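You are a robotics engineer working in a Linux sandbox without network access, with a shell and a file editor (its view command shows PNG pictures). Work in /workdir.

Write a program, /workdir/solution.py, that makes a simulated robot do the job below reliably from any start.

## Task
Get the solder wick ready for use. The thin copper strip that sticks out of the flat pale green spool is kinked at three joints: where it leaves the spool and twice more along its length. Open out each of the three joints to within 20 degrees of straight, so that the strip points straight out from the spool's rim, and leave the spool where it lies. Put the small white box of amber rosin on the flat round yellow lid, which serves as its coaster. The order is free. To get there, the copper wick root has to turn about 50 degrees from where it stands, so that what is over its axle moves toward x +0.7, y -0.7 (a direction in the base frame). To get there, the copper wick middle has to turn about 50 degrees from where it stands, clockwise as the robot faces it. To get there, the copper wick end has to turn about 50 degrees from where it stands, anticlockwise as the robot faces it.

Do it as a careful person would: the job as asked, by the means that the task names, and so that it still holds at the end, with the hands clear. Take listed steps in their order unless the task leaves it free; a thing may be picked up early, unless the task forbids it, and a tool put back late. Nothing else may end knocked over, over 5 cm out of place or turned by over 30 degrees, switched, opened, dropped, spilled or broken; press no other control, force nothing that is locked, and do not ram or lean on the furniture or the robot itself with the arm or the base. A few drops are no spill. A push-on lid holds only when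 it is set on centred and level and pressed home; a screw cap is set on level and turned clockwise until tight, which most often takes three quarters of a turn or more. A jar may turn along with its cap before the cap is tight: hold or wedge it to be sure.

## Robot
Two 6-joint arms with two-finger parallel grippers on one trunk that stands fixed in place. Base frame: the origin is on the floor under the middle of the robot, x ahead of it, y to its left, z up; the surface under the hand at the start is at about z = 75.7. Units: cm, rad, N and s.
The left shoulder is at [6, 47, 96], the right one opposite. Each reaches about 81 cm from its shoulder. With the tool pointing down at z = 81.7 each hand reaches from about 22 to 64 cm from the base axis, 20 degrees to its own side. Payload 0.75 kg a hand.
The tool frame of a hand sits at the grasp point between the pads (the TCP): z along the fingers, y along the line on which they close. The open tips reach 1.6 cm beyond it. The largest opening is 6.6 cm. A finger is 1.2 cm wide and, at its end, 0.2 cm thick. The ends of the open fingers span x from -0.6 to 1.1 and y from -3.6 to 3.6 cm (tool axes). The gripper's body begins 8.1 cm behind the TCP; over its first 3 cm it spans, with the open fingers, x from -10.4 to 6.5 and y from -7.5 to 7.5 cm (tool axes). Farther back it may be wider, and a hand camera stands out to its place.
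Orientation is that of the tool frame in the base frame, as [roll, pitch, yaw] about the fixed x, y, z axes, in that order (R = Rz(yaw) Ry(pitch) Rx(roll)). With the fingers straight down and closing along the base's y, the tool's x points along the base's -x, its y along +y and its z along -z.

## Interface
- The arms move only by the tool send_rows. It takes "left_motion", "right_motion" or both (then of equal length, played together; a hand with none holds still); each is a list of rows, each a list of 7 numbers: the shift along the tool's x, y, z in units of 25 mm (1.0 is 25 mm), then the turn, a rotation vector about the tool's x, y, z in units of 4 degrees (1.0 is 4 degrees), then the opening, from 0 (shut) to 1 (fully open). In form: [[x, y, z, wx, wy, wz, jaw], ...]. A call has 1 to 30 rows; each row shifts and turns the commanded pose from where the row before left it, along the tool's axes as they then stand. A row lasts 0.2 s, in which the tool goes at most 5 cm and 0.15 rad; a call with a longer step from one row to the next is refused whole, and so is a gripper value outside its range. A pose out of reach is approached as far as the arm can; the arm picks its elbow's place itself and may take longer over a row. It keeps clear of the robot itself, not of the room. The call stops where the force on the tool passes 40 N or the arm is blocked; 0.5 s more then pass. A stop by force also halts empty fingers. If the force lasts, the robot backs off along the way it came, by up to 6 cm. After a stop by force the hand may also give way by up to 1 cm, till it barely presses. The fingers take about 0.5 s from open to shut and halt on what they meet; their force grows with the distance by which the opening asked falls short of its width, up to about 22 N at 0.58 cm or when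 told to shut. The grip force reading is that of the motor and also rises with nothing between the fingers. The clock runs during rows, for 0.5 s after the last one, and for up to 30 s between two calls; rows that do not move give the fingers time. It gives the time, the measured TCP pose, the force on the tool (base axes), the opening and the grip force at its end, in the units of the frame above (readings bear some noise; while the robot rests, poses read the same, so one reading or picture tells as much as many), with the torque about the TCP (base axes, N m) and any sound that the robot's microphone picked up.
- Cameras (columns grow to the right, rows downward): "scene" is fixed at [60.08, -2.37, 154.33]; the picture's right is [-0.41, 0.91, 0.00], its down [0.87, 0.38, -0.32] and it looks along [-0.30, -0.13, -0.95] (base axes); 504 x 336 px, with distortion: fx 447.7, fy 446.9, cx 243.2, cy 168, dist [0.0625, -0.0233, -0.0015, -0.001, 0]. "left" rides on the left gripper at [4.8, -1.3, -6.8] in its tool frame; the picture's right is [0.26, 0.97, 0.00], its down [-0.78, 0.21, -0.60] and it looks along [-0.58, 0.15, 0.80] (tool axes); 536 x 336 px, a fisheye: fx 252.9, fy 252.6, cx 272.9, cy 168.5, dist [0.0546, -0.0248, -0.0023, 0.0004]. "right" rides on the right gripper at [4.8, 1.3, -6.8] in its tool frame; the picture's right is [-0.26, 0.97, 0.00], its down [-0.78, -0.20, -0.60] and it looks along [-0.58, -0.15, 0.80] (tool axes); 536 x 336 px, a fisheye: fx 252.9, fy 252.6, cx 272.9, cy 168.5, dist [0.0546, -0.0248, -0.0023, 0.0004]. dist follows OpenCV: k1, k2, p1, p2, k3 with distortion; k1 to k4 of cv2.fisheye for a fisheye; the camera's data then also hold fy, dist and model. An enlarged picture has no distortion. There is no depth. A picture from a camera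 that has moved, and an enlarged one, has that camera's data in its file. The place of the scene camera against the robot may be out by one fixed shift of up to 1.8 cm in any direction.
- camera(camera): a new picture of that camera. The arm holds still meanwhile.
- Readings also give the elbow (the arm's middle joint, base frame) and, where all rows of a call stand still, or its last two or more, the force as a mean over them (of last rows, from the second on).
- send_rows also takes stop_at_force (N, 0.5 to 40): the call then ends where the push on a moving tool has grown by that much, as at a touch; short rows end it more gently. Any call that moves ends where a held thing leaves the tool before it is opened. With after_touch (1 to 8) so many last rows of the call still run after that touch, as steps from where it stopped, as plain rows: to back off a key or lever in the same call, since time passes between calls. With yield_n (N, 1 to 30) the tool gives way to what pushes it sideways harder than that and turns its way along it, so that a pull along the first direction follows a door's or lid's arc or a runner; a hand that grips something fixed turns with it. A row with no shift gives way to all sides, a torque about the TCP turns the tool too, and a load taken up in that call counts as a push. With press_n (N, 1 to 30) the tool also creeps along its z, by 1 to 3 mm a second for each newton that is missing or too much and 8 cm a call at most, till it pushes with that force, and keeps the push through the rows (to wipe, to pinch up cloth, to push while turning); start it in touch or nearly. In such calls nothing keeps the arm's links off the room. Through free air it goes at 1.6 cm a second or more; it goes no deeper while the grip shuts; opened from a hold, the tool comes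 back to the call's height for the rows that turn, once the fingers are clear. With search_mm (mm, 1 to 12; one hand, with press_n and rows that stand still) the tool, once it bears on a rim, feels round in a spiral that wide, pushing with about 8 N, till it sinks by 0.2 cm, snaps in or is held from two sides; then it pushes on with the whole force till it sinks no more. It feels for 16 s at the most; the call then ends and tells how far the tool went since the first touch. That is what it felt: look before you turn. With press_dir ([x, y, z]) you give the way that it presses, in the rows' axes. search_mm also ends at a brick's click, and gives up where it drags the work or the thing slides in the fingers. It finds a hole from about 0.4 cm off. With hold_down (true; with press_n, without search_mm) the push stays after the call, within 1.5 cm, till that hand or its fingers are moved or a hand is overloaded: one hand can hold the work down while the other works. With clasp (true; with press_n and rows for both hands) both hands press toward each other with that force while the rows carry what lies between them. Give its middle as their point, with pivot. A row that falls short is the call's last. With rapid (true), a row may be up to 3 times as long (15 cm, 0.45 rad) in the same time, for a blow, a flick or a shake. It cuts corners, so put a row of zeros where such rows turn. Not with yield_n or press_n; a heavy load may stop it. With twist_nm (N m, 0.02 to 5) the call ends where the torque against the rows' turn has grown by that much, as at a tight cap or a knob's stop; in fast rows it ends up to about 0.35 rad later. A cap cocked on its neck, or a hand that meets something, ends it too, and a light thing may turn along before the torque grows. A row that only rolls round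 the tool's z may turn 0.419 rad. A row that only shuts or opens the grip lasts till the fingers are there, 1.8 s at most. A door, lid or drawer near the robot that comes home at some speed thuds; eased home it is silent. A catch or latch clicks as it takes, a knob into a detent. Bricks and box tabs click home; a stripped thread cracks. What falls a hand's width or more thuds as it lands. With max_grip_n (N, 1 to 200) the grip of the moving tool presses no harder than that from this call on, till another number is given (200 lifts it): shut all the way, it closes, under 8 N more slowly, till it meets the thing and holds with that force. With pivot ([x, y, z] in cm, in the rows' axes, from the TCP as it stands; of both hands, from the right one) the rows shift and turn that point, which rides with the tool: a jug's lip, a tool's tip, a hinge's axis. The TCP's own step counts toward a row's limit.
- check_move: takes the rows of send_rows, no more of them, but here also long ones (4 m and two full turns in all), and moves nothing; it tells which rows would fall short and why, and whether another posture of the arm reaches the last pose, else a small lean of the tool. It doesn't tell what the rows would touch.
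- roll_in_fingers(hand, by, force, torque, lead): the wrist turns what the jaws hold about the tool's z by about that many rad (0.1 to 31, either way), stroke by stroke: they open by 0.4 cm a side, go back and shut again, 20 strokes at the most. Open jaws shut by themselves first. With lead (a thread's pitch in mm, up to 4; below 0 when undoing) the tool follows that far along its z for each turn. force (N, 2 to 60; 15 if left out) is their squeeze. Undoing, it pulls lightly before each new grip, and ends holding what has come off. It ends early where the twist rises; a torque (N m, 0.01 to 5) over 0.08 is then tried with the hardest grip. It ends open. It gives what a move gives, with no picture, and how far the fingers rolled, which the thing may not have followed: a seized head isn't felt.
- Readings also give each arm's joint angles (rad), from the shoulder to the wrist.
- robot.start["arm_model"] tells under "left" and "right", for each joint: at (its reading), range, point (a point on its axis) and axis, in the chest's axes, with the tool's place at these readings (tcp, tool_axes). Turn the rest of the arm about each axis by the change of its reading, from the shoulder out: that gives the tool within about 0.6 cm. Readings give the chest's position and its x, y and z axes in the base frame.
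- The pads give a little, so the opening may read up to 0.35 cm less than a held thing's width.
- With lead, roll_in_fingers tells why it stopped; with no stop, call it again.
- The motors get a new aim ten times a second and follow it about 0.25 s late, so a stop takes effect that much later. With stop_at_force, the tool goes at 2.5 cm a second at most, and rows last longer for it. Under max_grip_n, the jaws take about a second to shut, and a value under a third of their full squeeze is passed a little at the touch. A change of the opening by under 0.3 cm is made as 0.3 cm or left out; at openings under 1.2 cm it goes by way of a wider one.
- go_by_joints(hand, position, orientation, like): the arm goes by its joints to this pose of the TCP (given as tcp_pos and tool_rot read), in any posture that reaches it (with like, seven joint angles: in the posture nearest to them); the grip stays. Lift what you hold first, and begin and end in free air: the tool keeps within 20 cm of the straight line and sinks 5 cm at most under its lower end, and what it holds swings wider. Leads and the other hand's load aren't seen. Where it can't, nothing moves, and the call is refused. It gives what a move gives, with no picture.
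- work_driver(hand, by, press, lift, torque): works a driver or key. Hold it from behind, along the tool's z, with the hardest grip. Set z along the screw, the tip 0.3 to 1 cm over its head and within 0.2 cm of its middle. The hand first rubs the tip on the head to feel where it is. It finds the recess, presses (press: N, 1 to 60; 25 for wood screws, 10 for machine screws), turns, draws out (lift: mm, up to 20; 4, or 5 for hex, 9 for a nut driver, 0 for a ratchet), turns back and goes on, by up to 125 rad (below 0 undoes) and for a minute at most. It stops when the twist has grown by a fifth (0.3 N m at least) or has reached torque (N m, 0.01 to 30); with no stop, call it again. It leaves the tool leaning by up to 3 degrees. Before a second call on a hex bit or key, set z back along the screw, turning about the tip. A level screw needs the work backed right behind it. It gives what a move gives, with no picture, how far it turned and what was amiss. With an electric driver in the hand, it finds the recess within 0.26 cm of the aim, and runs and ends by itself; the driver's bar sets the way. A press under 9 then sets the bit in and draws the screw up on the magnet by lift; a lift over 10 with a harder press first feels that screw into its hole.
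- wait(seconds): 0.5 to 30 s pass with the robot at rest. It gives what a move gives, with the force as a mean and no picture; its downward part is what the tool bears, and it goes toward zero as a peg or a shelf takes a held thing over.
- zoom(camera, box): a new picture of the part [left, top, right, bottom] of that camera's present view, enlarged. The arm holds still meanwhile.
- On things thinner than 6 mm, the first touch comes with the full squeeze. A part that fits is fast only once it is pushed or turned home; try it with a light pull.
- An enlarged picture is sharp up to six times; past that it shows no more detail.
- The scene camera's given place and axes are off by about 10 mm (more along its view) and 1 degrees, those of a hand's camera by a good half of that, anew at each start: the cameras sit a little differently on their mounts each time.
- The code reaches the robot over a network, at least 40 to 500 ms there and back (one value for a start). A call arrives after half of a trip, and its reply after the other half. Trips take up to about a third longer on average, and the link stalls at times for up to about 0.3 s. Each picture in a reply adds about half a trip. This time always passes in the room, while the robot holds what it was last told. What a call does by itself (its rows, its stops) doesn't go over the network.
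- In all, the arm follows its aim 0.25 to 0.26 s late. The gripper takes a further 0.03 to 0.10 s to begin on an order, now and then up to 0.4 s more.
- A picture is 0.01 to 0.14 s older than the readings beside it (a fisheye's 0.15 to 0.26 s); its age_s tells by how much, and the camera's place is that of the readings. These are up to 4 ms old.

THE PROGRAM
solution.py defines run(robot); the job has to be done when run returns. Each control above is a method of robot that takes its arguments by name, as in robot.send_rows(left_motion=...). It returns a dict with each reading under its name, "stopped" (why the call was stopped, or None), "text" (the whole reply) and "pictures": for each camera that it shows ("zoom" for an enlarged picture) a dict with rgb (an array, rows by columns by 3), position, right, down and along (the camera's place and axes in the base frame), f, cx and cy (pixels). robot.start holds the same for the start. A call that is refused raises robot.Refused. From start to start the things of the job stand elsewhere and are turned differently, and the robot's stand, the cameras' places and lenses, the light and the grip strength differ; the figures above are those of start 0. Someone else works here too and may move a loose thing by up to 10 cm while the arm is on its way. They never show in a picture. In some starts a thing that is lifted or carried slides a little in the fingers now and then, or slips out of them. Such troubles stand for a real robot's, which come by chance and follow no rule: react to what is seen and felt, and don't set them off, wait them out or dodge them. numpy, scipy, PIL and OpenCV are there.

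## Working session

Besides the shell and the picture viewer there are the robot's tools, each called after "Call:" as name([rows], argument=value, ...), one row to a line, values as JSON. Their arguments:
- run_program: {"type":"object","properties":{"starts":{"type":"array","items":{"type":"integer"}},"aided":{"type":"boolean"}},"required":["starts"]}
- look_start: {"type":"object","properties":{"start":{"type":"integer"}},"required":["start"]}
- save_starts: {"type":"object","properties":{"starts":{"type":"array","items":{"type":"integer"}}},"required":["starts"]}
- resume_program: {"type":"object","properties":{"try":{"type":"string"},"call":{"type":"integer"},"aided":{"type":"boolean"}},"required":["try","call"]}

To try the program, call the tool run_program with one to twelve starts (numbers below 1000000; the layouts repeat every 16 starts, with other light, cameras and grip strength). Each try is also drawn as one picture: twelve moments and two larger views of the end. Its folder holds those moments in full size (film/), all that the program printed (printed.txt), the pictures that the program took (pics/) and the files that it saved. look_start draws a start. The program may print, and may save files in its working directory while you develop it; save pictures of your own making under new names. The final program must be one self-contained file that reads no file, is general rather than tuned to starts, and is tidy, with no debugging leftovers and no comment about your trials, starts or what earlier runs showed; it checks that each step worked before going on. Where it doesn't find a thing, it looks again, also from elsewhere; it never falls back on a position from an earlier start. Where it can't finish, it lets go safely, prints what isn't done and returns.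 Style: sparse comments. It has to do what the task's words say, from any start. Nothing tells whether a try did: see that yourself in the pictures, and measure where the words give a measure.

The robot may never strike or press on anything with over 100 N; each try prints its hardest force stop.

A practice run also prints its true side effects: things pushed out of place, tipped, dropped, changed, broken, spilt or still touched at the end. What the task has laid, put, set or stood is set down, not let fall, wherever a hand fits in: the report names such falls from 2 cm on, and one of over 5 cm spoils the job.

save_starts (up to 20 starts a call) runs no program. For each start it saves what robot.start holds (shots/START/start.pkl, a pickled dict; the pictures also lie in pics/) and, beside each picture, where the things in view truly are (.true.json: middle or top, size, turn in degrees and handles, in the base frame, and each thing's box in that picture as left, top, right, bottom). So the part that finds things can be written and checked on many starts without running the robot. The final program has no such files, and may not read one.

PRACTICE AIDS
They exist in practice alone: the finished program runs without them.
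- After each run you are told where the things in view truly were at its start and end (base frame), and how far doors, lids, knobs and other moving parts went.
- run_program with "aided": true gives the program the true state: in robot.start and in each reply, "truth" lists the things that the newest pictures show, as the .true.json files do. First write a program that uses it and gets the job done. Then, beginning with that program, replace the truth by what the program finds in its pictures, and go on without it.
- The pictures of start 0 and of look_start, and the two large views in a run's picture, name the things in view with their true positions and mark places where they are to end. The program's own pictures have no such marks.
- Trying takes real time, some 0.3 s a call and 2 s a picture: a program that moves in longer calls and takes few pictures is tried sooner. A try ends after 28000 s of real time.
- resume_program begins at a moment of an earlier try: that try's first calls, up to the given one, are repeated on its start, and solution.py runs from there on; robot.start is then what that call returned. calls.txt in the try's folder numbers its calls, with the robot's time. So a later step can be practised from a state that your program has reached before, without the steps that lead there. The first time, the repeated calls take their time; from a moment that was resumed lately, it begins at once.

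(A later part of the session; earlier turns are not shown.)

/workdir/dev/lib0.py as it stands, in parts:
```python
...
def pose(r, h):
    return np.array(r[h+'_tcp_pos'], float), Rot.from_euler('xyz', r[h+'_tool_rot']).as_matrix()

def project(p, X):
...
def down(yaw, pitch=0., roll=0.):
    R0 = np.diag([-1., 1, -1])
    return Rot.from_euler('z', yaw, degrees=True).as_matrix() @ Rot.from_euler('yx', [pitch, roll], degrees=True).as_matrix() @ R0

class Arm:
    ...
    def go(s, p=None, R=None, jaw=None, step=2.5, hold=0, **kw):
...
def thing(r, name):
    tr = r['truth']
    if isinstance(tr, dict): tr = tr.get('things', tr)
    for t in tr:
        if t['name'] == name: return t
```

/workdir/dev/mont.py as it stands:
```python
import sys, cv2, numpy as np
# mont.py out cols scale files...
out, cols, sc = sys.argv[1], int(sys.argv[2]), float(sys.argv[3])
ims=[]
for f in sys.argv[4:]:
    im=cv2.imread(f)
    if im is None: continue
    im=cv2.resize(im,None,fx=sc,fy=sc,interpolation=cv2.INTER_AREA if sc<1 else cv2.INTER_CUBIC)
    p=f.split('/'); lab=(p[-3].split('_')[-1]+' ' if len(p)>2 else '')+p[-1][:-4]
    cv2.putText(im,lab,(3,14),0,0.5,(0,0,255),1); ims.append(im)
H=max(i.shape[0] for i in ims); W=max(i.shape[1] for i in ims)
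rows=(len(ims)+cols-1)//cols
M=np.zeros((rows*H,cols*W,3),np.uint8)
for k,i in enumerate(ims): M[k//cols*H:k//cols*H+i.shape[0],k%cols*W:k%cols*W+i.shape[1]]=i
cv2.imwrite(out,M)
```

```bash
cd /workdir/runs/003_start0/pics; ls *.png | tr '\n' ' '; python3 /workdir/dev/mont.py /tmp/a.png 3 1 $(ls *zoom.png) $(ls *right.png | tail -4)
```

```text
000_left.png 000_right.png 000_scene.png 005_zoom.png 006_zoom.png 008_zoom.png 010_zoom.png 011_zoom.png 014_zoom.png 015_scene.png 017_right.png 019_right.png 022_right.png 024_right.png 025_zoom.png 
```

View /tmp/a.png

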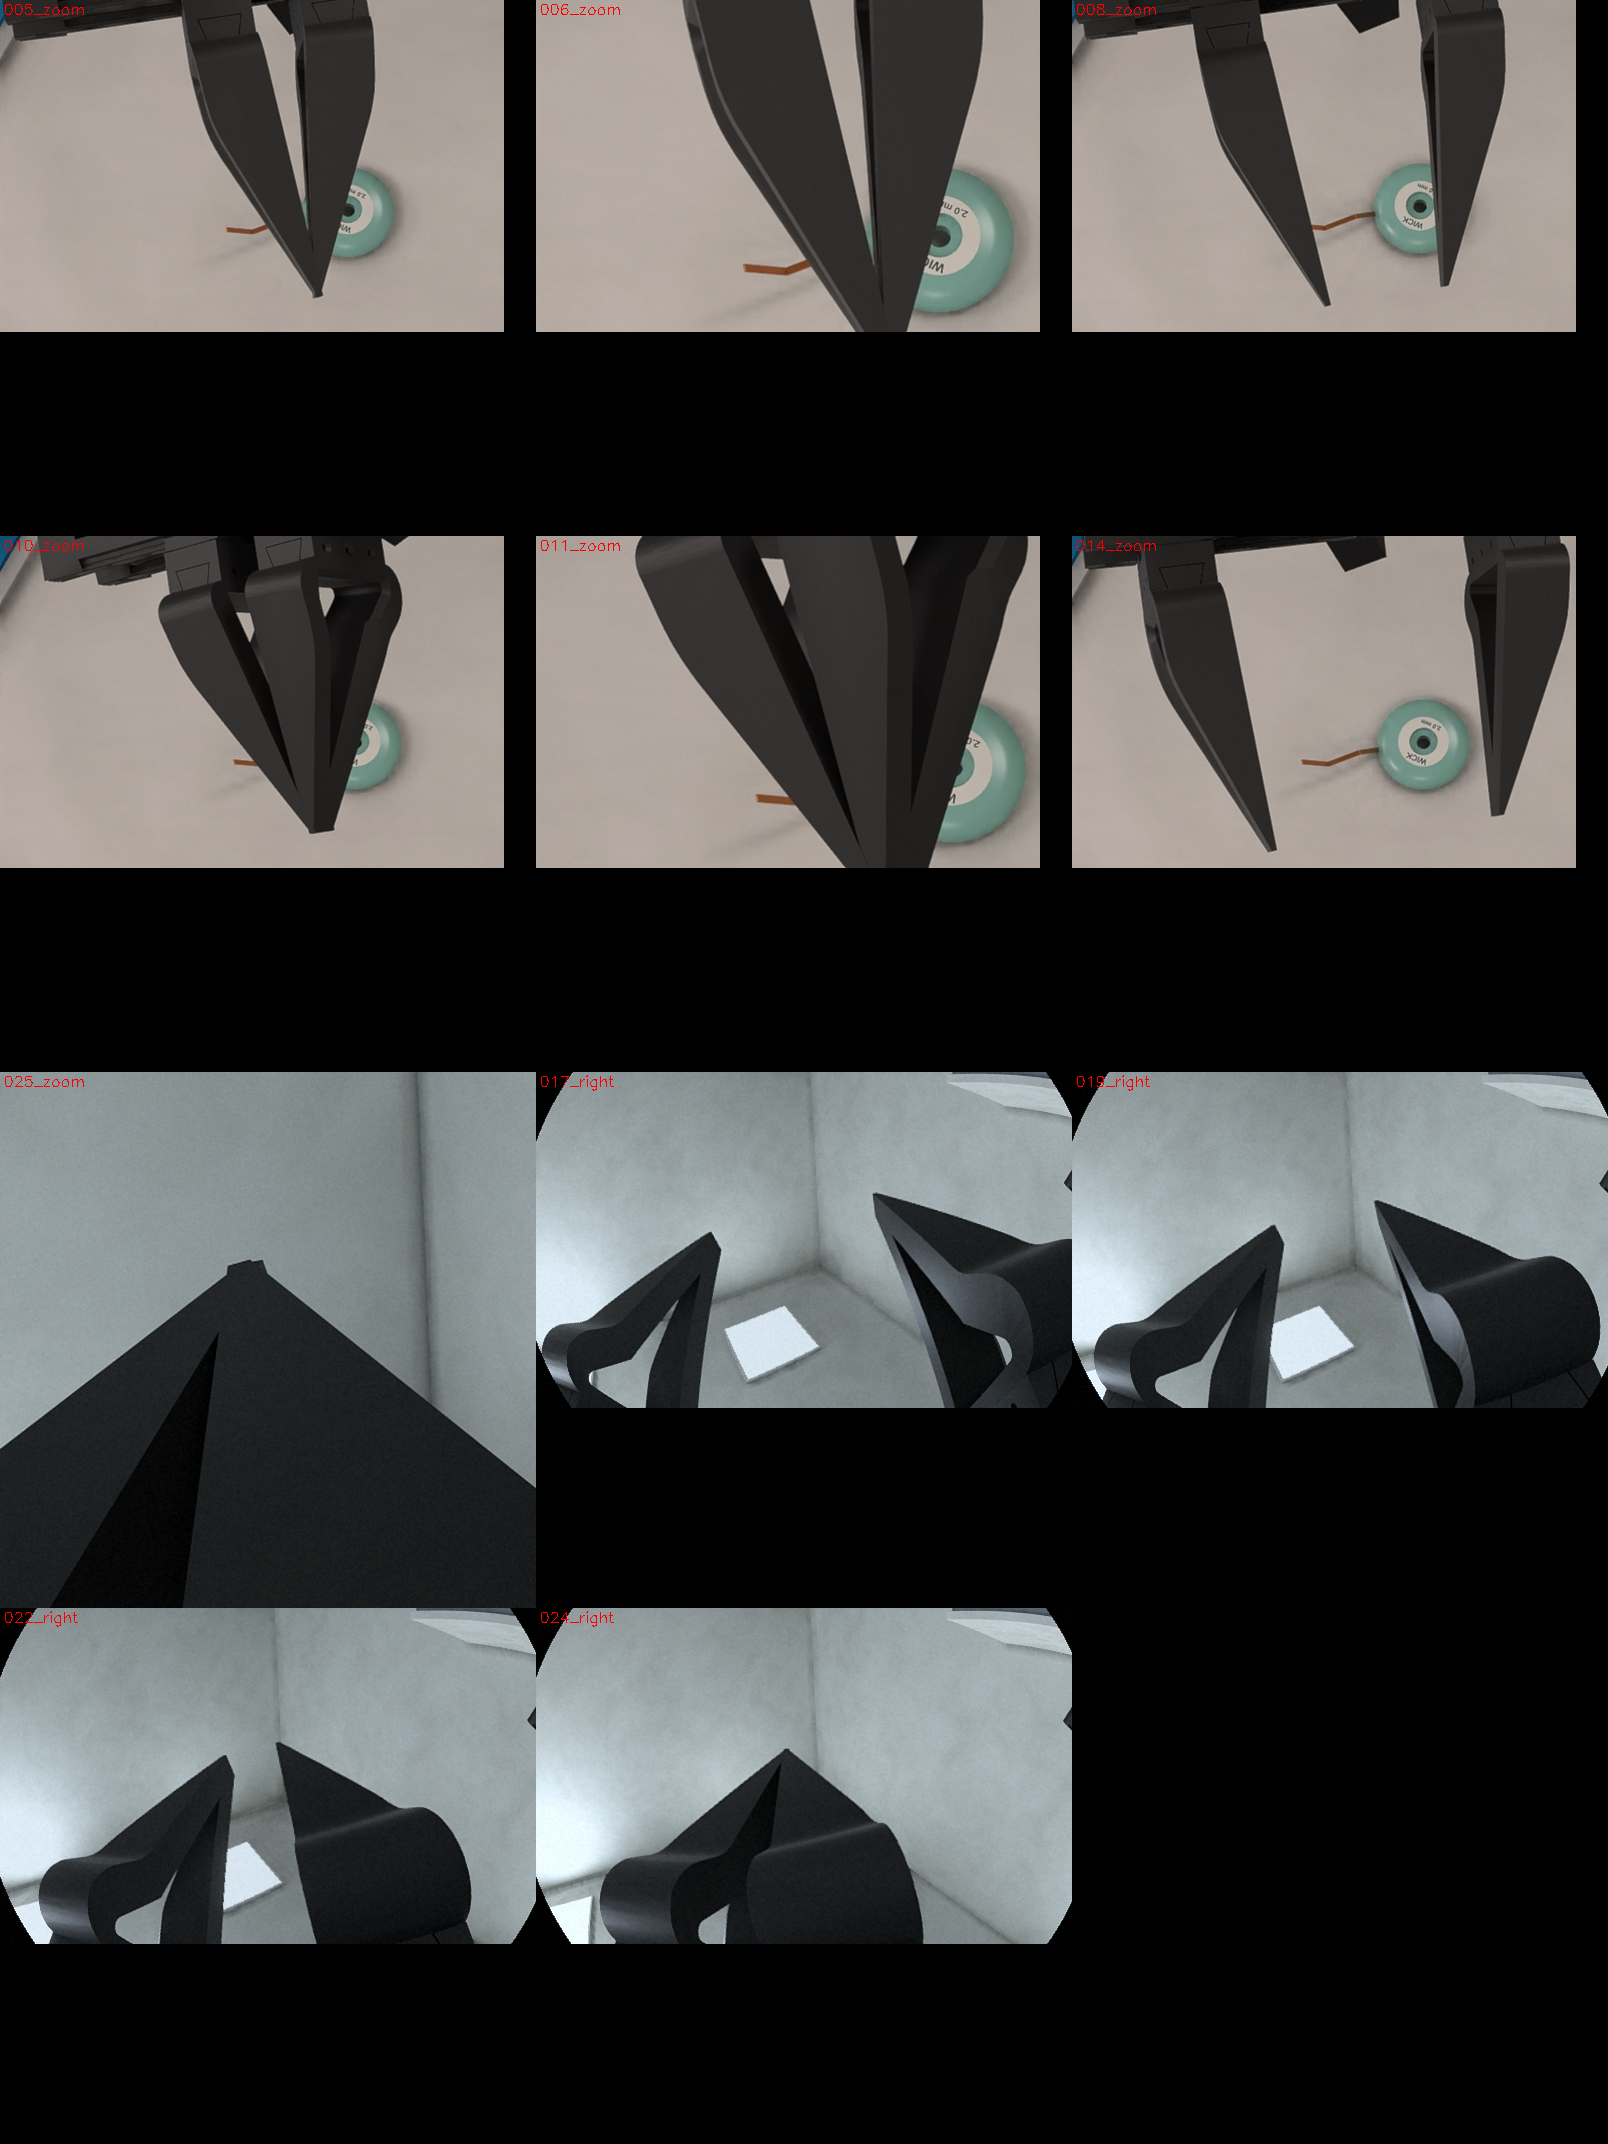

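```bash
cd /workdir; cat >> dev/lib0.py <<'EOF'

def rays(p, uv):
    uv = np.atleast_2d(np.asarray(uv, float))
    xy = (uv-[p['cx'], p['cy']])/[p['f'], p.get('fy', p['f'])]
    m = p.get('model')
    if m == 'fisheye':
        k = p['dist']; td = np.maximum(np.hypot(*xy.T), 1e-9); th = td.copy()
        for _ in range(8):
            th = td/(1+k[0]*th**2+k[1]*th**4+k[2]*th**6+k[3]*th**8)
        c = np.column_stack([xy*(np.sin(th)/td)[:,None], np.cos(th)])
    else:
        if m == 'radial':
            xy = cv2.undistortPoints(xy[:,None], np.eye(3), np.asarray(p['dist'], float))[:,0]
        c = np.column_stack([xy, np.ones(len(xy))])
    d = c@np.array([p['right'], p['down'], p['along']])
    return d/np.linalg.norm(d, axis=1)[:,None]

def on_plane(p, uv, z):
    d = rays(p, uv)
    return p['position']+d*((z-p['position'][2])/d[:,2])[:,None]

def wick(r):
    out = []
    for n in ('copper wick root','copper wick middle','copper wick end'):
        t = thing(r, n); out.append(None if t is None else (t['now'], t['pivot']))
    t = thing(r, 'solder wick spool')
    return out, t and (t['centre'], t['yaw'], t['tilt'])
EOF
cat > /tmp/t.py <<'EOF'
import sys; sys.path.insert(0,'/workdir/dev')
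from lib0 import *
import json
def load(f):
    p=json.load(open(f+'.json'))
    p={k:(np.array(v) if isinstance(v,list) else v) for k,v in p.items()}
    p['rgb']=cv2.imread(f+'.png')[:,:,::-1].copy(); return p
if __name__=='__main__':
  for n,uv in [('007_right',(318,53)),('009_right',(320,101)),('012_right',(320,96)),('014_right',(323,105)),('018_right',(256,61))]:
    p=load('/workdir/runs/002_start0/pics/'+n)
    print(n,on_plane(p,uv,75.7), p['position'])
  p=load('/workdir/runs/002_start0/pics/014_right')
  print(p)
  # fingertip in nominal camera
  A=np.array([[-0.26, 0.97, 0.00],[-0.78, -0.20, -0.60],[-0.58, -0.15, 0.80]])
  q=dict(p,position=np.array([4.8,1.3,-6.8]),right=A[0],down=A[1],along=A[2])
  for uv in [(251,141),(175,160),(185,177),(338,121),(340,143)]:
    print(uv,on_plane(q,uv,1.6))
EOF
cp /tmp/t.py dev/tl.py; python3 /tmp/t.py
```

```text
007_right [[ 42.07 -11.21  75.7 ]] [ 37.3  -13.74  97.47]
009_right [[ 42.83 -10.65  75.7 ]] [ 39.65 -15.56  89.54]
012_right [[ 42.81 -10.69  75.7 ]] [ 39.78 -15.47  89.46]
014_right [[ 42.92 -10.74  75.7 ]] [ 39.96 -15.28  87.42]
018_right [[ 41.72 -11.91  75.7 ]] [41.35 -8.91 87.51]
{'position': array([ 39.96, -15.28,  87.42]), 'right': array([-0.5 ,  0.86, -0.01]), 'down': array([0.69, 0.4 , 0.6 ]), 'along': array([ 0.52,  0.3 , -0.8 ]), 'f': 252.9, 'cx': 272.9, 'cy': 168.5, 'fy': 252.6, 'dist': array([ 0.05, -0.02, -0.  ,  0.  ]), 'model': 'fisheye', 'age_s': 0.224, 'rgb': array([[[0, 0, 0],
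        [0, 0, 0],
        [0, 0, 0],
        ...,
        [0, 0, 0],
        [0, 0, 0],
        [4, 4, 4]],

       [[0, 0, 1],
        [0, 0, 0],
        [0, 0, 0],
        ...,
        [0, 0, 0],
        [0, 0, 0],
        [3, 1, 2]],

       [[1, 1, 2],
        [0, 0, 0],
        [1, 0, 0],
        ...,
        [3, 1, 2],
        [1, 0, 0],
        [0, 0, 1]],

       ...,

       [[0, 1, 2],
        [0, 2, 2],
        [0, 0, 0],
        ...,
        [0, 3, 1],
        [0, 0, 0],
        [0, 0, 0]],

       [[2, 1, 2],
        [0, 2, 2],
        [0, 2, 2],
        ...,
        [0, 1, 0],
        [0, 0, 1],
        [0, 0, 0]],

       [[5, 3, 3],
        [0, 0, 1],
        [0, 1, 0],
        ...,
        [0, 0, 0],
        [0, 2, 3],
        [0, 0, 1]]], shape=(336, 536, 3), dtype=uint8)}
(251, 141) [[ 0.22 -0.76  1.6 ]]
(175, 160) [[ 0.22 -4.18  1.6 ]]
(185, 177) [[-0.74 -4.16  1.6 ]]
(338, 121) [[0.23 2.64 1.6 ]]
(340, 143) [[-0.75  2.61  1.6 ]]
```

```bash
cd /workdir; cat > dev/e3.py <<'EOF'
def copper(rgb):
    a = rgb.astype(np.float32)
    return (a[...,0] > 1.25*a[...,1]*0.95) & (a[...,0] > 1.6*a[...,2]) & (a[...,0] > 50)

def spool_px(rgb):
    a = cv2.GaussianBlur(rgb,(0,0),1).astype(np.float32)
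    m = ((a[...,1]-a[...,0])/(a[...,1]+a[...,0]+1) > 0.12) & (a[...,1] > 0.93*a[...,2]) & (a[...,1]>60)
    n, lab, st, cen = cv2.connectedComponentsWithStats(m.astype(np.uint8))
    k = 1+np.argmax(st[1:,4])
    cs, hi = cv2.findContours((lab==k).astype(np.uint8), cv2.RETR_CCOMP, cv2.CHAIN_APPROX_NONE)
    cs = sorted(cs, key=cv2.contourArea)[::-1]
    return cs[0][:,0].astype(float), cs[1][:,0].astype(float)

def servo(A, p, n=5, tol=0.06, axes=(1,1,1)):
    for _ in range(n):
        e = (p-pose(A.last, A.h)[0])*axes
        if np.linalg.norm(e) < tol: break
        A.go(A.p+e)

def run(robot):
    s = robot.start
    sp = np.array(thing(s,'solder wick spool')['centre'])
    L, R = Arm(robot,'left'), Arm(robot,'right')
    L.go([35,20,97], down(0))
    R.go(sp+[2,-2,15], down(45), jaw=0)
    R.go(sp+[2,-2,4.5], down(45), jaw=0)
    TIP = np.array([-0.2,-0.76,1.6])
    def look():
        r = robot.zoom(camera='right', box=[150,30,400,190]); p = r['pictures']['zoom']
        print(wick(r)); return p
    p = look()
    o, i = spool_px(p['rgb'])
    P = on_plane(p, i, 75.8)[:,:2]
    (cx,cy),(a,b),_ = cv2.fitEllipse(P.astype(np.float32)); print(cx,cy,a,b)
    ys, xs = np.nonzero(copper(p['rgb']))
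    S = on_plane(p, np.column_stack([xs,ys]), 76.5)[:,:2]
    d = np.linalg.norm(S-[cx,cy],axis=1)
    mid = S[(d>3.6)&(d<4.2)].mean(0); u = (mid-[cx,cy]); u/=np.linalg.norm(u); print('mid',mid,u)
    for rad in (3.9, 5.0, 6.2):
        q, Q = pose(R.last,'right')
        tgt = np.array([*(np.array([cx,cy])+u*rad), 78.2])-Q@TIP
        servo(R, tgt, axes=(1,1,0)); look()
        for k in range(12):
            e = (tgt-pose(R.last,'right')[0])*[1,1,0]
            r = R.go(R.p+[0,0,-0.6]+e)
            look()
            if pose(r,'right')[0][2]-R.p[2] > 1.4: break
        R.go(R.p+[0,0,7]); R.go(R.p-[0,0,1.5]); look()
EOF
cat dev/lib0.py dev/e3.py > solution.py
```

```text
(no output)
```

Call:
run_program(starts=[0], aided=true)

```text
start 0: the program ran to its end; ended at 58 s after 81 calls; force stops 0; side effects: none; picture: runs/004_start0/film.png
truly, at the start (base frame, cm): rosin box middle [59.2, -17.9, 76.1], turned 27.0 degrees; flux tub lid middle [54.0, -0.6, 75.4], turned -90.0 degrees; ring light switch middle [42.9, -46.2, 102.3], turned to 44.0 degrees (shut 0.0, open 44.0); microscope head middle [36.2, -50.0, 104.8], slid to -0.0 (shut -2.0, open 2.0); zoom knob middle [32.2, -52.3, 99.7], turned to 0.0 degrees (shut 0.0, open 270.0); flux paste tub middle [42.0, -37.5, 77.8], turned 105.0 degrees; dust blower middle [36.8, -44.7, 78.8]; solder wick spool middle [42.0, -11.0, 75.4], turned -90.0 degrees; microscope cord middle [58.3, -41.9, 85.1]; battery cell pack middle [53.0, -39.3, 78.2], turned -90.0 degrees; heat tape roll middle [51.9, -39.5, 77.0], turned -90.0 degrees; grey chip middle [39.6, -54.2, 76.1], turned -94.0 degrees; green chip middle [40.8, -55.6, 76.1], turned -94.0 degrees; solder paste jar middle [36.6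, -58.0, 77.5], turned 10.0 degrees; speakers drawer middle [68.3, 5.7, 86.1], slid to 0.0 (shut 0.0, open 9.5); motors drawer middle [68.3, -1.0, 86.1], slid to 0.0 (shut 0.0, open 9.5)
truly, at the end (base frame, cm): copper wick root middle [43.0, -13.0, 75.2], turned to -7.4 degrees (shut -60.0, open 60.0); copper wick middle middle [44.1, -14.2, 75.1], turned to 5.4 degrees (shut -60.0, open 60.0); copper wick end middle [45.1, -15.5, 75.0], turned to 1.7 degrees (shut -60.0, open 60.0); rosin box middle [59.2, -17.9, 76.1], turned 27.0 degrees; flux tub lid middle [54.0, -0.6, 75.4], turned -90.0 degrees; solder wick spool middle [41.4, -10.5, 75.4], turned -92.0 degrees; flux paste tub middle [42.0, -37.5, 77.8], turned 105.0 degrees; keys drawer middle [68.3, -7.7, 81.4], slid to 0.0 (shut 0.0, open 9.5); suckers drawer middle [68.3, -7.7, 76.7], slid to 0.0 (shut 0.0, open 9.5); ports drawer middle [68.3, -7.7, 86.1], slid to 0.0 (shut 0.0, open 9.5); battery cell pack middle [53.0, -39.3, 78.2], turned -90.0 degrees; heat tape roll middle [51.9, -39.5, 77.0], turned -90.0 degrees; trays drawer middle [68.3, -1.0, 81.4], slid to 0.0 (shut 0.0, open 9.5); flex drawer middle [68.3, -1.0, 76.7], slid to 0.0 (shut 0.0, open 9.5); motors drawer middle [68.3, -1.0, 86.1], slid to 0.0 (shut 0.0, open 9.5); microscope cord middle [58.3, -41.9, 85.1]
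truly, parts that move: ring light switch turns from 0 (shut) to 44 (open) degrees: 44 at the start, 44 to 44 on the way, 44 at the end; microscope head slides from -20 (shut) to 20 (open) mm: -0 at the start, -0 to -0 on the way, -0 at the end; zoom knob turns from 0 (shut) to 270 (open) degrees: 0 at the start, 0 to 0 on the way, 0 at the end; speakers drawer slides from 0 (shut) to 95 (open) mm: 0 at the start, 0 to 0 on the way, 0 at the end; motors drawer slides from 0 (shut) to 95 (open) mm: 0 at the start, 0 to 0 on the way, 0 at the end; cameras drawer slides from 0 (shut) to 95 (open) mm: 0 at the start, 0 to 0 on the way, 0 at the end; ports drawer slides from 0 (shut) to 95 (open) mm: 0 at the start, 0 to 0 on the way, 0 at the end; keys drawer slides from 0 (shut) to 95 (open) mm: 0 at the start, 0 to 0 on the way, 0 at the end
0, 0))
right t 45.2 cmd [ 45.57 -15.58  80.1 ] err [0.11 0.11 0.19] rot [-0.19 -0.19  0.13] F [4.6, 4.2, 3.6] w 0.0 None
([(-9.4, [42.6, -12.7, 75.3]), (9.1, [43.8, -13.8, 75.0]), (49.8, [44.8, -15.0, 75.0])], ([41.6, -10.7, 75.4], -91.0, 0))
right t 46.4 cmd [ 45.41 -15.7   79.5 ] err [0.19 0.11 0.42] rot [-0.06 -0.39  0.13] F [3.2, 5.2, 2.7] w 0.0 None
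([(-9.4, [42.6, -12.7, 75.3]), (9.1, [43.8, -13.8, 75.0]), (49.8, [44.8, -15.0, 75.0])], ([41.6, -10.7, 75.4], -91.0, 0))
right t 47.6 cmd [ 45.34 -15.7   78.9 ] err [0.23 0.14 0.57] rot [ 0.1  -0.47  0.12] F [2.8, 2.8, 5.2] w 0.0 None
([(-9.4, [42.6, -12.7, 75.3]), (9.1, [43.8, -13.8, 75.0]), (49.8, [44.8, -15.0, 75.0])], ([41.6, -10.7, 75.4], -91.0, 0))
right t 48.8 cmd [ 45.3  -15.72  78.3 ] err [0.26 0.16 0.61] rot [ 0.1  -0.47  0.12] F [2.1, 1.9, 3.8] w 0.0 None
([(-9.4, [42.6, -12.7, 75.3]), (9.1, [43.8, -13.8, 75.0]), (49.8, [44.8, -15.0, 75.0])], ([41.6, -10.7, 75.4], -91.0, 0))
right t 49.9 cmd [ 45.26 -15.75  77.7 ] err [0.25 0.13 0.59] rot [ 0.1  -0.47  0.12] F [3.4, 2.2, 4.7] w 0.0 None
([(-9.4, [42.6, -12.7, 75.3]), (9.1, [43.8, -13.8, 75.0]), (49.8, [44.8, -15.0, 75.0])], ([41.6, -10.7, 75.4], -91.0, 0))
right t 51.1 cmd [ 45.28 -15.71  77.1 ] err [0.21 0.1  0.59] rot [-0.02 -0.43  0.07] F [1.1, 1.6, 4.8] w 0.0 None
([(-8.7, [42.5, -12.4, 75.3]), (7.5, [43.6, -13.5, 75.1]), (31.2, [44.7, -14.7, 75.0])], ([41.4, -10.5, 75.4], -91.0, 0))
right t 52.3 cmd [ 45.31 -15.69  76.5 ] err [0.1  0.   0.44] rot [-0.15 -0.15  0.13] F [-4.6, -3.0, 4.5] w 0.0 None
([(-7.2, [42.4, -12.4, 75.3]), (4.8, [43.6, -13.5, 75.1]), (5.9, [44.6, -14.7, 75.0])], ([41.4, -10.5, 75.4], -91.0, 0))
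right t 53.5 cmd [ 45.43 -15.59  75.9 ] err [ 0.07 -0.05  0.89] rot [-0.02 -0.27  0.13] F [-13.5, -11.2, 11.6] w 0.0 None
([(-7.2, [42.5, -12.3, 75.3]), (5.0, [43.7, -13.4, 75.1]), (2.3, [44.7, -14.6, 75.0])], ([41.4, -10.4, 75.5], -91.0, 1))
right t 54.6 cmd [ 45.45 -15.53  75.3 ] err [0.33 0.16 1.5 ] rot [ 0.38 -0.75  0.12] F [-12.9, -10.8, 17.0] w 0.0 None
([(-7.2, [42.8, -12.1, 75.3]), (5.0, [44.0, -13.2, 75.1]), (2.4, [45.0, -14.4, 75.0])], ([41.8, -10.2, 75.5], -91.0, 1))
right t 56.4 cmd [ 45.45 -15.53  82.3 ] err [-0.45 -0.6  -1.98] rot [-1.6   1.64 -0.05] F [0.1, -0.9, -8.1] w 0.0 None
right t 57.3 cmd [ 45.45 -15.53  80.8 ] err [-0.08 -0.24 -0.42] rot [-0.79  0.5   0.01] F [3.1, 2.4, 0.1] w 0.0 None
([(-7.4, [42.4, -12.5, 75.3]), (5.4, [43.6, -13.6, 75.1]), (1.7, [44.6, -14.8, 75.0])], ([41.4, -10.5, 75.4], -92.0, 0))
```

```bash
cd /workdir/runs/004_start0; cat printed.txt | sed 's/right t//; s/w 0.0 None//' | cut -c1-170 | head -62; cd pics; ls *zoom.png | wc -l; python3 /workdir/dev/mont.py /tmp/a.png 6 0.5 $(ls *zoom.png | awk 'NR<=12 || NR%2==0' | head -24)
```

```text
left t 1.8 cmd [35. 20. 97.] err [-0.01 -0.24 -0.55] rot [0.32 0.69 0.03] F [12.4, -12.1, 2.1] w 6.61 None
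 4.5 cmd [ 44.  -13.   90.4] err [-0.14 -0.18  0.22] rot [-0.07 -0.23 -0.39] F [-14.4, -13.3, -1.7] 
 6.2 cmd [ 44.  -13.   79.9] err [0.12 0.19 0.68] rot [ 0.22 -0.59 -0.1 ] F [2.6, 2.9, 5.2] 
([(49.9, [43.1, -12.9, 75.3]), (-50.0, [43.9, -13.6, 76.5]), (50.0, [45.0, -14.7, 76.5])], ([42.0, -11.0, 75.4], -90.0, 0))
42.941890716552734 -10.724211692810059 2.651650905609131 2.7212064266204834
mid [ 44.98 -14.04] [ 0.52 -0.85]
 7.5 cmd [ 44.17 -13.85  79.9 ] err [ 0.    0.14 -0.09] rot [-0.23 -0.23 -0.1 ] F [5.2, 6.2, 1.6] 
 8.4 cmd [ 44.29 -13.79  79.9 ] err [-0.09 -0.02 -0.11] rot [-0.31 -0.15 -0.1 ] F [-2.5, -1.7, 0.7] 
 9.3 cmd [ 44.38 -13.64  79.9 ] err [-0.15 -0.16 -0.07] rot [-0.31 -0.15 -0.1 ] F [-13.2, -11.2, 1.5] 
 10.1 cmd [ 44.44 -13.49  79.9 ] err [-0.04 -0.16  0.22] rot [-0.06 -0.31 -0.1 ] F [-13.9, -12.0, 0.9] 
 11.0 cmd [ 44.33 -13.5   79.9 ] err [ 0.09 -0.14  0.23] rot [-0.06 -0.31 -0.1 ] F [-7.9, -7.2, 3.2] 
([(49.9, [43.1, -12.9, 75.3]), (-50.0, [43.9, -13.6, 76.5]), (50.0, [45.0, -14.7, 76.5])], ([42.0, -11.0, 75.4], -90.0, 0))
 12.3 cmd [ 44.2  -13.51  79.3 ] err [0.28 0.01 0.61] rot [ 0.18 -0.63 -0.11] F [2.9, 1.9, 5.8] 
([(49.9, [43.1, -12.9, 75.3]), (-50.0, [43.9, -13.6, 76.5]), (50.0, [45.0, -14.7, 76.5])], ([42.0, -11.0, 75.4], -90.0, 0))
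 13.4 cmd [ 44.   -13.67  78.7 ] err [0.31 0.03 0.63] rot [ 0.26 -0.71 -0.11] F [2.8, 2.0, 6.1] 
([(49.9, [43.1, -12.9, 75.3]), (-50.0, [43.9, -13.6, 76.5]), (50.0, [45.0, -14.7, 76.5])], ([42.0, -11.0, 75.4], -90.0, 0))
 14.6 cmd [ 43.98 -13.69  78.1 ] err [0.32 0.05 0.58] rot [ 0.18 -0.63 -0.11] F [3.3, 1.6, 5.6] 
([(49.9, [43.1, -12.9, 75.3]), (-50.0, [43.9, -13.6, 76.5]), (50.0, [45.0, -14.7, 76.5])], ([42.0, -11.0, 75.4], -90.0, 0))
 15.8 cmd [ 43.97 -13.7   77.5 ] err [0.3  0.02 0.57] rot [ 0.26 -0.71  0.01] F [4.1, 2.0, 4.5] 
([(38.5, [42.9, -12.8, 75.3]), (-50.2, [43.9, -13.6, 76.3]), (50.0, [45.0, -14.7, 76.0])], ([41.8, -10.9, 75.4], -90.0, 0))
 17.0 cmd [ 43.99 -13.68  76.9 ] err [ 0.18 -0.04  0.47] rot [ 0.06 -0.51  0.01] F [-3.5, -3.0, 5.2] 
([(10.5, [42.6, -12.5, 75.3]), (-30.9, [43.8, -13.6, 75.6]), (50.0, [44.7, -14.7, 75.0])], ([41.5, -10.6, 75.4], -91.0, 0))
 18.2 cmd [ 44.11 -13.61  76.3 ] err [ 0.05 -0.13  0.52] rot [-0.06 -0.39  0.01] F [-12.8, -12.2, 8.7] 
([(-9.2, [42.6, -12.5, 75.3]), (10.1, [43.7, -13.6, 75.0]), (49.9, [44.8, -14.8, 75.0])], ([41.5, -10.6, 75.5], -91.0, 1))
 19.4 cmd [ 44.24 -13.53  75.7 ] err [ 0.13 -0.02  1.11] rot [ 0.1  -0.71  0.01] F [-13.3, -11.0, 14.1] 
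([(-9.7, [42.8, -12.3, 75.3]), (10.7, [44.0, -13.4, 75.0]), (49.9, [45.0, -14.6, 75.0])], ([41.8, -10.4, 75.5], -91.0, 1))
 20.6 cmd [ 44.16 -13.64  75.1 ] err [0.46 0.27 1.73] rot [ 0.63 -1.32  0.06] F [-7.9, -6.8, 17.7] 
([(-9.9, [43.0, -12.1, 75.3]), (11.2, [44.2, -13.2, 75.0]), (49.9, [45.2, -14.4, 75.0])], ([42.0, -10.2, 75.5], -91.0, 2))
 22.2 cmd [ 44.16 -13.64  82.1 ] err [-0.44 -0.63 -1.9 ] rot [-1.68  1.23 -0.1 ] F [-0.8, -1.8, -7.1] 
 23.1 cmd [ 44.16 -13.64  80.6 ] err [-0.07 -0.29 -0.37] rot [-0.75  0.22  0.01] F [1.7, 2.2, 0.6] 
([(-9.7, [42.6, -12.6, 75.3]), (9.8, [43.7, -13.7, 75.0]), (49.9, [44.7, -14.9, 75.0])], ([41.5, -10.7, 75.4], -91.0, 0))
 24.2 cmd [ 44.96 -14.27  80.6 ] err [-0.22 -0.17 -0.26] rot [-0.55  0.02  0.01] F [-11.4, -8.3, 0.8] 
 25.1 cmd [ 45.1 -14.4  80.6] err [-0.09 -0.08 -0.04] rot [-0.43 -0.02  0.07] F [-13.3, -10.3, 1.3] 
 26.1 cmd [ 44.98 -14.49  80.6 ] err [ 0.05  0.02 -0.01] rot [-0.43 -0.02  0.07] F [-0.8, -0.4, 2.2] 
 27.0 cmd [ 44.84 -14.58  80.6 ] err [ 0.05 -0.01 -0.19] rot [-0.55  0.18  0.13] F [6.2, 6.8, 2.1] 
([(-9.7, [42.6, -12.6, 75.3]), (9.8, [43.7, -13.7, 75.0]), (49.9, [44.7, -14.9, 75.0])], ([41.5, -10.7, 75.4], -91.0, 0))
 28.2 cmd [ 44.83 -14.56  80.  ] err [0.17 0.05 0.3 ] rot [-0.23 -0.23  0.07] F [5.2, 4.6, 4.0] 
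([(-9.7, [42.6, -12.6, 75.3]), (9.8, [43.7, -13.7, 75.0]), (49.9, [44.7, -14.9, 75.0])], ([41.5, -10.7, 75.4], -91.0, 0))
 29.4 cmd [ 44.72 -14.62  79.4 ] err [0.23 0.07 0.55] rot [ 0.02 -0.39  0.13] F [3.0, 2.4, 5.7] 
([(-9.7, [42.6, -12.6, 75.3]), (9.8, [43.7, -13.7, 75.0]), (49.9, [44.7, -14.9, 75.0])], ([41.5, -10.7, 75.4], -91.0, 0))
 30.5 cmd [ 44.66 -14.64  78.8 ] err [0.27 0.09 0.63] rot [ 0.1  -0.47  0.12] F [2.9, 2.4, 4.4] 
([(-9.7, [42.6, -12.6, 75.3]), (9.8, [43.7, -13.7, 75.0]), (49.9, [44.7, -14.9, 75.0])], ([41.5, -10.7, 75.4], -91.0, 0))
 31.7 cmd [ 44.62 -14.65  78.2 ] err [0.28 0.06 0.53] rot [ 0.1  -0.47  0.12] F [2.6, 2.2, 5.5] 
([(-9.7, [42.6, -12.6, 75.3]), (9.8, [43.7, -13.7, 75.0]), (49.9, [44.7, -14.9, 75.0])], ([41.5, -10.7, 75.4], -91.0, 0))
 32.9 cmd [ 44.6  -14.63  77.6 ] err [0.26 0.02 0.54] rot [ 0.1  -0.47  0.12] F [2.6, 1.5, 4.4] 
([(-9.7, [42.6, -12.6, 75.3]), (9.8, [43.7, -13.7, 75.0]), (49.9, [44.7, -14.9, 75.0])], ([41.5, -10.7, 75.4], -91.0, 0))
 34.0 cmd [ 44.63 -14.59  77.  ] err [ 0.19 -0.02  0.48] rot [-0.02 -0.43  0.07] F [-0.8, 0.0, 3.8] 
([(-9.7, [42.6, -12.6, 75.3]), (9.8, [43.7, -13.7, 75.0]), (49.9, [44.7, -14.9, 75.0])], ([41.5, -10.7, 75.4], -91.0, 0))
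 35.4 cmd [ 44.7  -14.55  76.4 ] err [ 0.04 -0.17  0.42] rot [-0.31  0.02  0.13] F [-11.7, -9.3, 6.5] 
([(-9.8, [42.6, -12.7, 75.3]), (9.9, [43.8, -13.8, 75.0]), (49.4, [44.8, -15.0, 75.0])], ([41.5, -10.8, 75.4], -91.0, 1))
 36.5 cmd [ 44.84 -14.39  75.8 ] err [ 0.15 -0.06  1.  ] rot [-0.02 -0.43  0.07] F [-12.5, -11.8, 11.9] 
([(-9.3, [42.9, -12.4, 75.3]), (9.5, [44.0, -13.5, 75.0]), (48.9, [45.1, -14.7, 75.0])], ([41.8, -10.5, 75.5], -91.0, 1))
 37.7 cmd [ 44.74 -14.51  75.2 ] err [0.47 0.26 1.6 ] rot [ 0.54 -1.    0.12] F [-3.3, -2.2, 16.1] 
([(-9.7, [43.1, -12.2, 75.3]), (10.0, [44.3, -13.3, 75.0]), (49.0, [45.3, -14.5, 75.0])], ([42.1, -10.3, 75.5], -91.0, 2))
 39.3 cmd [ 44.74 -14.51  82.2 ] err [-0.46 -0.63 -1.99] rot [-1.69  1.56  0.01] F [0.0, -0.7, -8.9] 
 40.1 cmd [ 44.74 -14.51  80.7 ] err [-0.13 -0.34 -0.45] rot [-0.92  0.62  0.13] F [0.8, 1.9, -0.2] 
([(-9.4, [42.6, -12.7, 75.3]), (9.1, [43.8, -13.8, 75.0]), (49.8, [44.8, -15.0, 75.0])], ([41.6, -10.7, 75.4], -91.0, 0))
 41.3 cmd [ 45.66 -15.25  80.7 ] err [-0.18 -0.16 -0.24] rot [-0.59  0.3   0.13] F [-12.8, -9.8, 0.0] 
 42.2 cmd [ 45.7  -15.42  80.7 ] err [-0.12 -0.09 -0.21] rot [-0.51  0.22  0.13] F [-6.5, -3.2, 0.9] 
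 43.1 cmd [ 45.65 -15.5   80.7 ] err [-0.05 -0.02 -0.21] rot [-0.51  0.22  0.13] F [0.0, 0.0, 1.0] 
 44.0 cmd [ 45.57 -15.57  80.7 ] err [-0.04 -0.   -0.35] rot [-0.59  0.3   0.13] F [8.1, 7.2, 0.1] 
([(-9.4, [42.6, -12.7, 75.3]), (9.1, [43.8, -13.8, 75.0]), (49.8, [44.8, -15.0, 75.0])], ([41.6, -10.7, 75.4], -91.0, 0))
33
```

View /tmp/a.png

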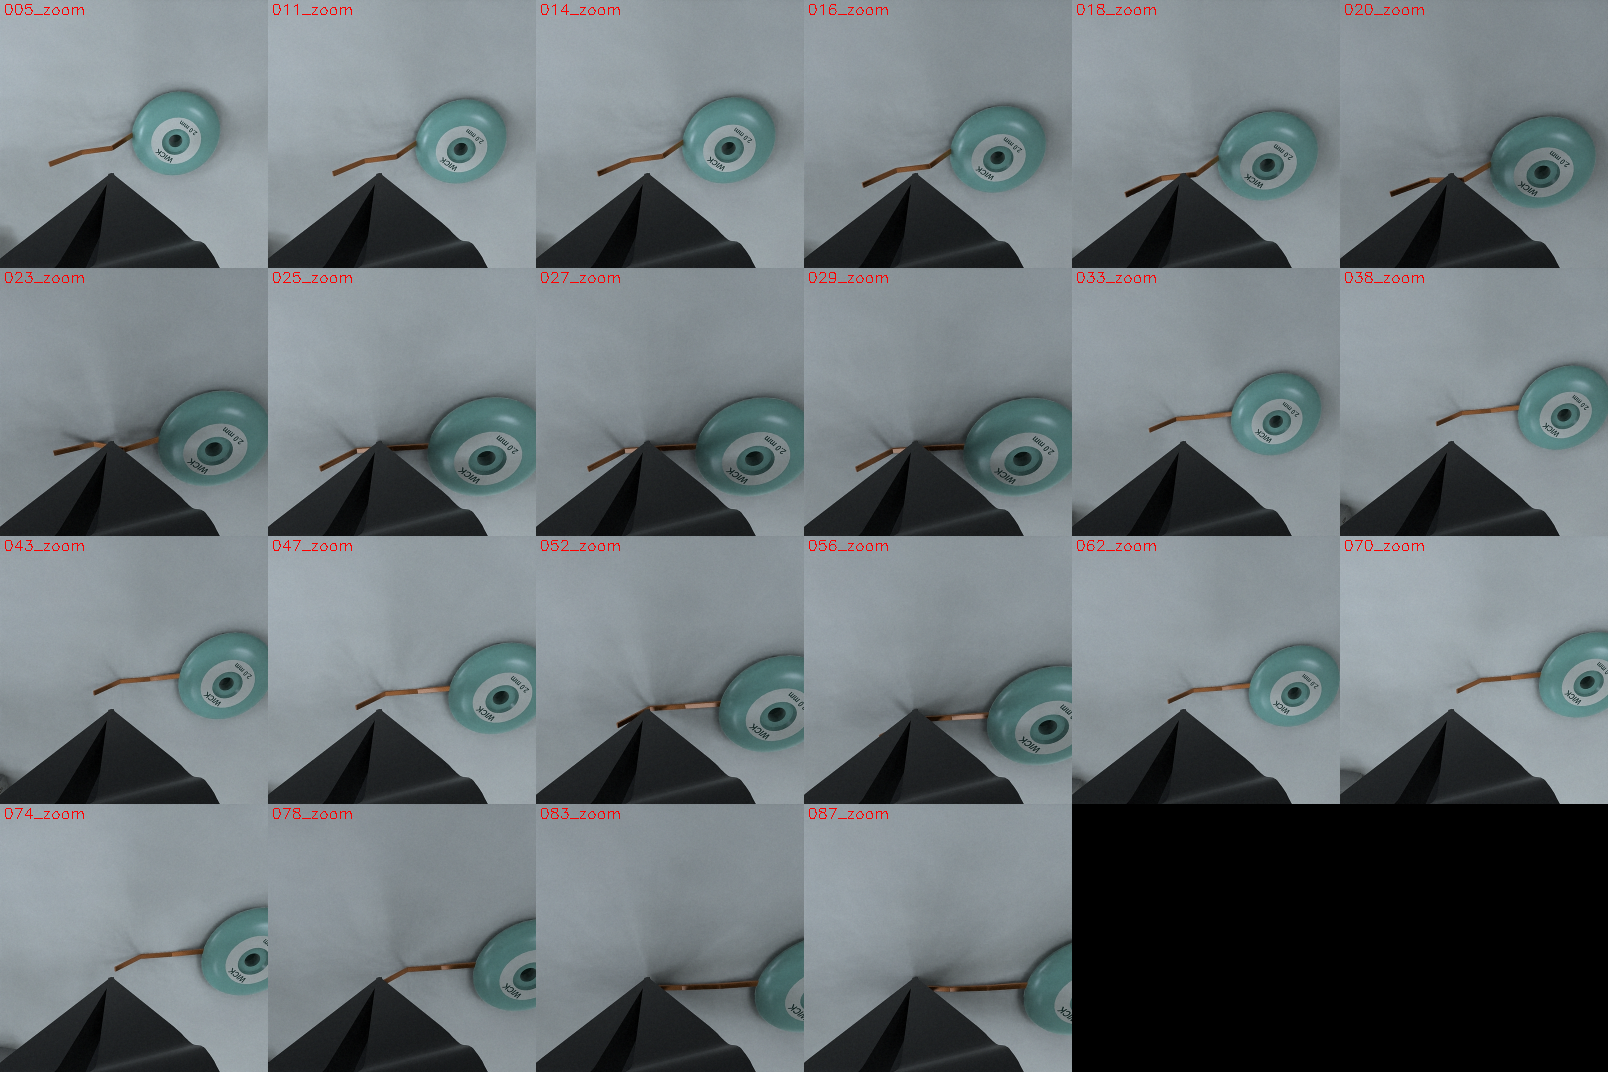

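```bash
cd /workdir; cat > dev/e4.py <<'EOF'
def frame(z, x):
    z = np.array(z,float); z/=np.linalg.norm(z); x = np.array(x,float); x-=z*(x@z); x/=np.linalg.norm(x)
    return np.column_stack([x, np.cross(z,x), z])
def run(robot):
    s = robot.start
    sc = s['pictures']['scene']
    L, R = Arm(robot,'left'), Arm(robot,'right')
    log = []
    def shot(A, half=60):
        q,Q = pose(A.last,A.h)
        uv = project(sc, q-Q[:,2]*10)[0]
        b = [max(0,int(uv[0]-half*1.5)), max(0,int(uv[1]-half)), min(504,int(uv[0]+half*1.5)), min(336,int(uv[1]+half))]
        r = robot.zoom(camera='scene', box=b)
        log.append((q,Q,r['pictures']['zoom']))
    L.go([35,25,105], down(0))
    L.go([42,8,105], frame([0,-1,0],[-1,0,0]))
    shot(L,75); robot.camera(camera='left')
    L.go(jaw=0); shot(L,75)
    L.go([42,8,105], frame([0,-1,0],[0,0,-1]), jaw=1)
    shot(L,75); robot.camera(camera='left')
    L.go([42,8,115], frame([0,-1,0.3],[0,0,-1]), jaw=1)
    robot.camera(camera='left')
    L.go([22,8,115], frame([0,-1,0.3],[0,0,-1]), jaw=1)
    robot.camera(camera='left')
    robot.camera(camera='scene')
    try: print(robot.check_move(right_motion=[[-20,0,0,0,0,0,1]]))
    except Exception as e: print(e)
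    pickle.dump(log, open('log.pkl','wb'))
EOF
cat dev/lib0.py dev/e4.py > solution.py
```

```text
(no output)
```

Call:
run_program(starts=[13])

```text
start 13: the program ran to its end; ended at 14 s after 15 calls; force stops 0; side effects: none; picture: runs/005_start13/film.png
truly, at the start (base frame, cm): rosin box middle [57.0, -14.3, 76.1], turned -171.0 degrees; flux tub lid middle [56.0, 5.0, 75.4], turned -90.0 degrees; ring light switch middle [47.9, -36.2, 102.3], turned to 44.0 degrees (shut 0.0, open 44.0); microscope head middle [41.2, -40.0, 104.8], slid to -0.0 (shut -2.0, open 2.0); flux paste tub middle [41.4, -25.8, 77.8], turned 23.0 degrees; solder wick spool middle [47.0, -1.0, 75.4], turned -90.0 degrees; dust blower middle [41.8, -34.7, 78.8]; battery cell pack middle [58.0, -29.4, 78.2], turned -90.0 degrees; heat tape roll middle [56.9, -29.5, 77.0], turned -90.0 degrees; focus knob middle [51.1, -47.6, 96.5], turned to -0.2 degrees (shut -300.0, open 300.0); microscope cord middle [63.3, -31.9, 85.1]; speakers drawer middle [70.3, 11.3, 86.1], slid to 0.0 (shut 0.0, open 9.5); motors drawer middle [70.3, 4.6, 86.1], slid to 0.0 (shut 0.0, open 9.5); cameras drawer middle [70.3, 18.0, 86.1], slid to 0.0 (shut 0.0, open 9.5); ports drawer middle [70.3, -2.1, 86.1], slid to 0.0 (shut 0.0, open 9.5); grey chip middle [44.6, -44.2, 76.1], turned -94.0 degrees
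truly, at the end (base frame, cm): copper wick middle middle [49.4, -4.2, 76.5], turned to -50.0 degrees (shut -60.0, open 60.0); copper wick end middle [50.3, -5.2, 77.2], turned to 50.0 degrees (shut -60.0, open 60.0); rosin box middle [57.0, -14.3, 76.1], turned -171.0 degrees; flux tub lid middle [56.0, 5.0, 75.4], turned -90.0 degrees; ring light switch middle [47.9, -36.2, 102.3], turned to 44.0 degrees (shut 0.0, open 44.0); microscope head middle [41.2, -40.0, 104.8], slid to -0.0 (shut -2.0, open 2.0); zoom knob middle [37.2, -42.3, 99.7], turned to 0.0 degrees (shut 0.0, open 270.0); flux paste tub middle [41.4, -25.8, 77.8], turned 23.0 degrees; dust blower middle [41.8, -34.7, 78.8]; solder wick spool middle [47.0, -1.0, 75.4], turned -90.0 degrees; battery cell pack middle [58.0, -29.4, 78.2], turned -90.0 degrees; heat tape roll middle [56.9, -29.5, 77.0], turned -90.0 degrees; focus knob middle [51.1, -47.6, 96.5], turned to -0.2 degrees (shut -300.0, open 300.0); microscope cord middle [63.3, -31.9, 85.1]; grey chip middle [44.6, -44.2, 76.1], turned -94.0 degrees; ports drawer middle [70.3, -2.1, 86.1], slid to 0.0 (shut 0.0, open 9.5)
truly, parts that move: ring light switch turns from 0 (shut) to 44 (open) degrees: 44 at the start, 44 to 44 on the way, 44 at the end; microscope head slides from -20 (shut) to 20 (open) mm: -0 at the start, -0 to -0 on the way, -0 at the end; focus knob turns from -300 (shut) to 300 (open) degrees: -0.2 at the start, -0.2 to -0.2 on the way, -0.2 at the end; speakers drawer slides from 0 (shut) to 95 (open) mm: 0 at the start, 0 to 0 on the way, 0 at the end; motors drawer slides from 0 (shut) to 95 (open) mm: 0 at the start, 0 to 0 on the way, 0 at the end; cameras drawer slides from 0 (shut) to 95 (open) mm: 0 at the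 start, 0 to 0 on the way, 0 at the end; ports drawer slides from 0 (shut) to 95 (open) mm: 0 at the start, 0 to 0 on the way, 0 at the end; chips drawer slides from 0 (shut) to 95 (open) mm: 0 at the start, 0 to 0 on the way, 0 at the end
left t 1.8 cmd [ 35.  25. 105.] err [ 0.12 -0.3  -0.65] rot [0.38 0.69 0.2 ] F [14.9, -11.3, 6.7] w 6.59 None
left t 5.2 cmd [ 42.   8. 105.] err [-0.25  0.32  0.45] rot [ 0.3  -0.11  0.21] F [-11.4, 5.7, 2.7] w 6.59 None
left t 6.6 cmd [ 42.   8. 105.] err [-0.21  0.24  0.56] rot [-0.33 -0.11  0.09] F [-8.3, 4.3, 3.6] w 0.0 None
left t 10.1 cmd [ 42.   8. 105.] err [-0.18  0.15  0.41] rot [-0.33  0.03 -0.24] F [-8.6, 4.2, 2.6] w 6.59 None
left t 11.7 cmd [ 42.   8. 115.] err [ 0.5   0.11 -1.72] rot [1.39 1.72 0.42] F [-1.1, -0.2, -8.4] w 6.59 None
left t 14.0 cmd [ 22.   8. 115.] err [ 0.24 -0.22 -0.43] rot [ 0.32  0.08 -0.25] F [11.3, -11.4, -3.8] w 6.59 None
{'stopped': None, 'text': 'right hand would fall short: row 1 (row 1: the arm is stretched; short by 34.4 cm and 0.0 rad; no clear posture reaches the last pose from here)', 'right hand would fall short': 'row 1 (row 1: the arm is stretched; short by 34.4 cm and 0.0 rad; no clear posture reaches the last pose from here)', 'pictures': {}}
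```

```bash
cd /workdir/runs/005_start13; cat > /tmp/g.py <<'EOF'
import sys; sys.path.insert(0,'/workdir/dev')
from lib0 import *
log=pickle.load(open('log.pkl','rb'))
ims=[]
for (q,Q,p),ax in zip(log,[0,0,1]):
    # orthorectify onto tool plane
    s=24
    a,z=np.meshgrid(np.arange(-15*s,12*s)/s,np.arange(-26*s,4*s)/s)
    P=q+a[...,None]*Q[:,ax]+z[...,None]*Q[:,2]
    uv=project(p,P.reshape(-1,3)).reshape(*a.shape,2).astype(np.float32)
    im=cv2.remap((255*(p['rgb'][:,:,::-1]/255)**0.6).astype(np.uint8),uv[...,0],uv[...,1],cv2.INTER_CUBIC)
    for v in range(-14,12,2):
        cv2.line(im,((v+15)*s,0),((v+15)*s,im.shape[0]),(0,255,0) if v else (0,0,255),1); cv2.putText(im,str(v),((v+15)*s+2,12),0,.4,(0,0,255))
    for v in range(-26,4,2):
        cv2.line(im,(0,(v+26)*s),(im.shape[1],(v+26)*s),(0,255,0) if v else (0,0,255),1); cv2.putText(im,str(v),(2,(v+26)*s-2),0,.4,(0,0,255))
    ims.append(im)
cv2.imwrite('/tmp/a.png',np.hstack([ims[0],ims[2]]))
EOF
python3 /tmp/g.py; cd pics; python3 /workdir/dev/mont.py /tmp/b.png 3 1 $(ls *left.png | tail -4) $(ls *scene.png | tail -1)
```

```text
(no output)
```

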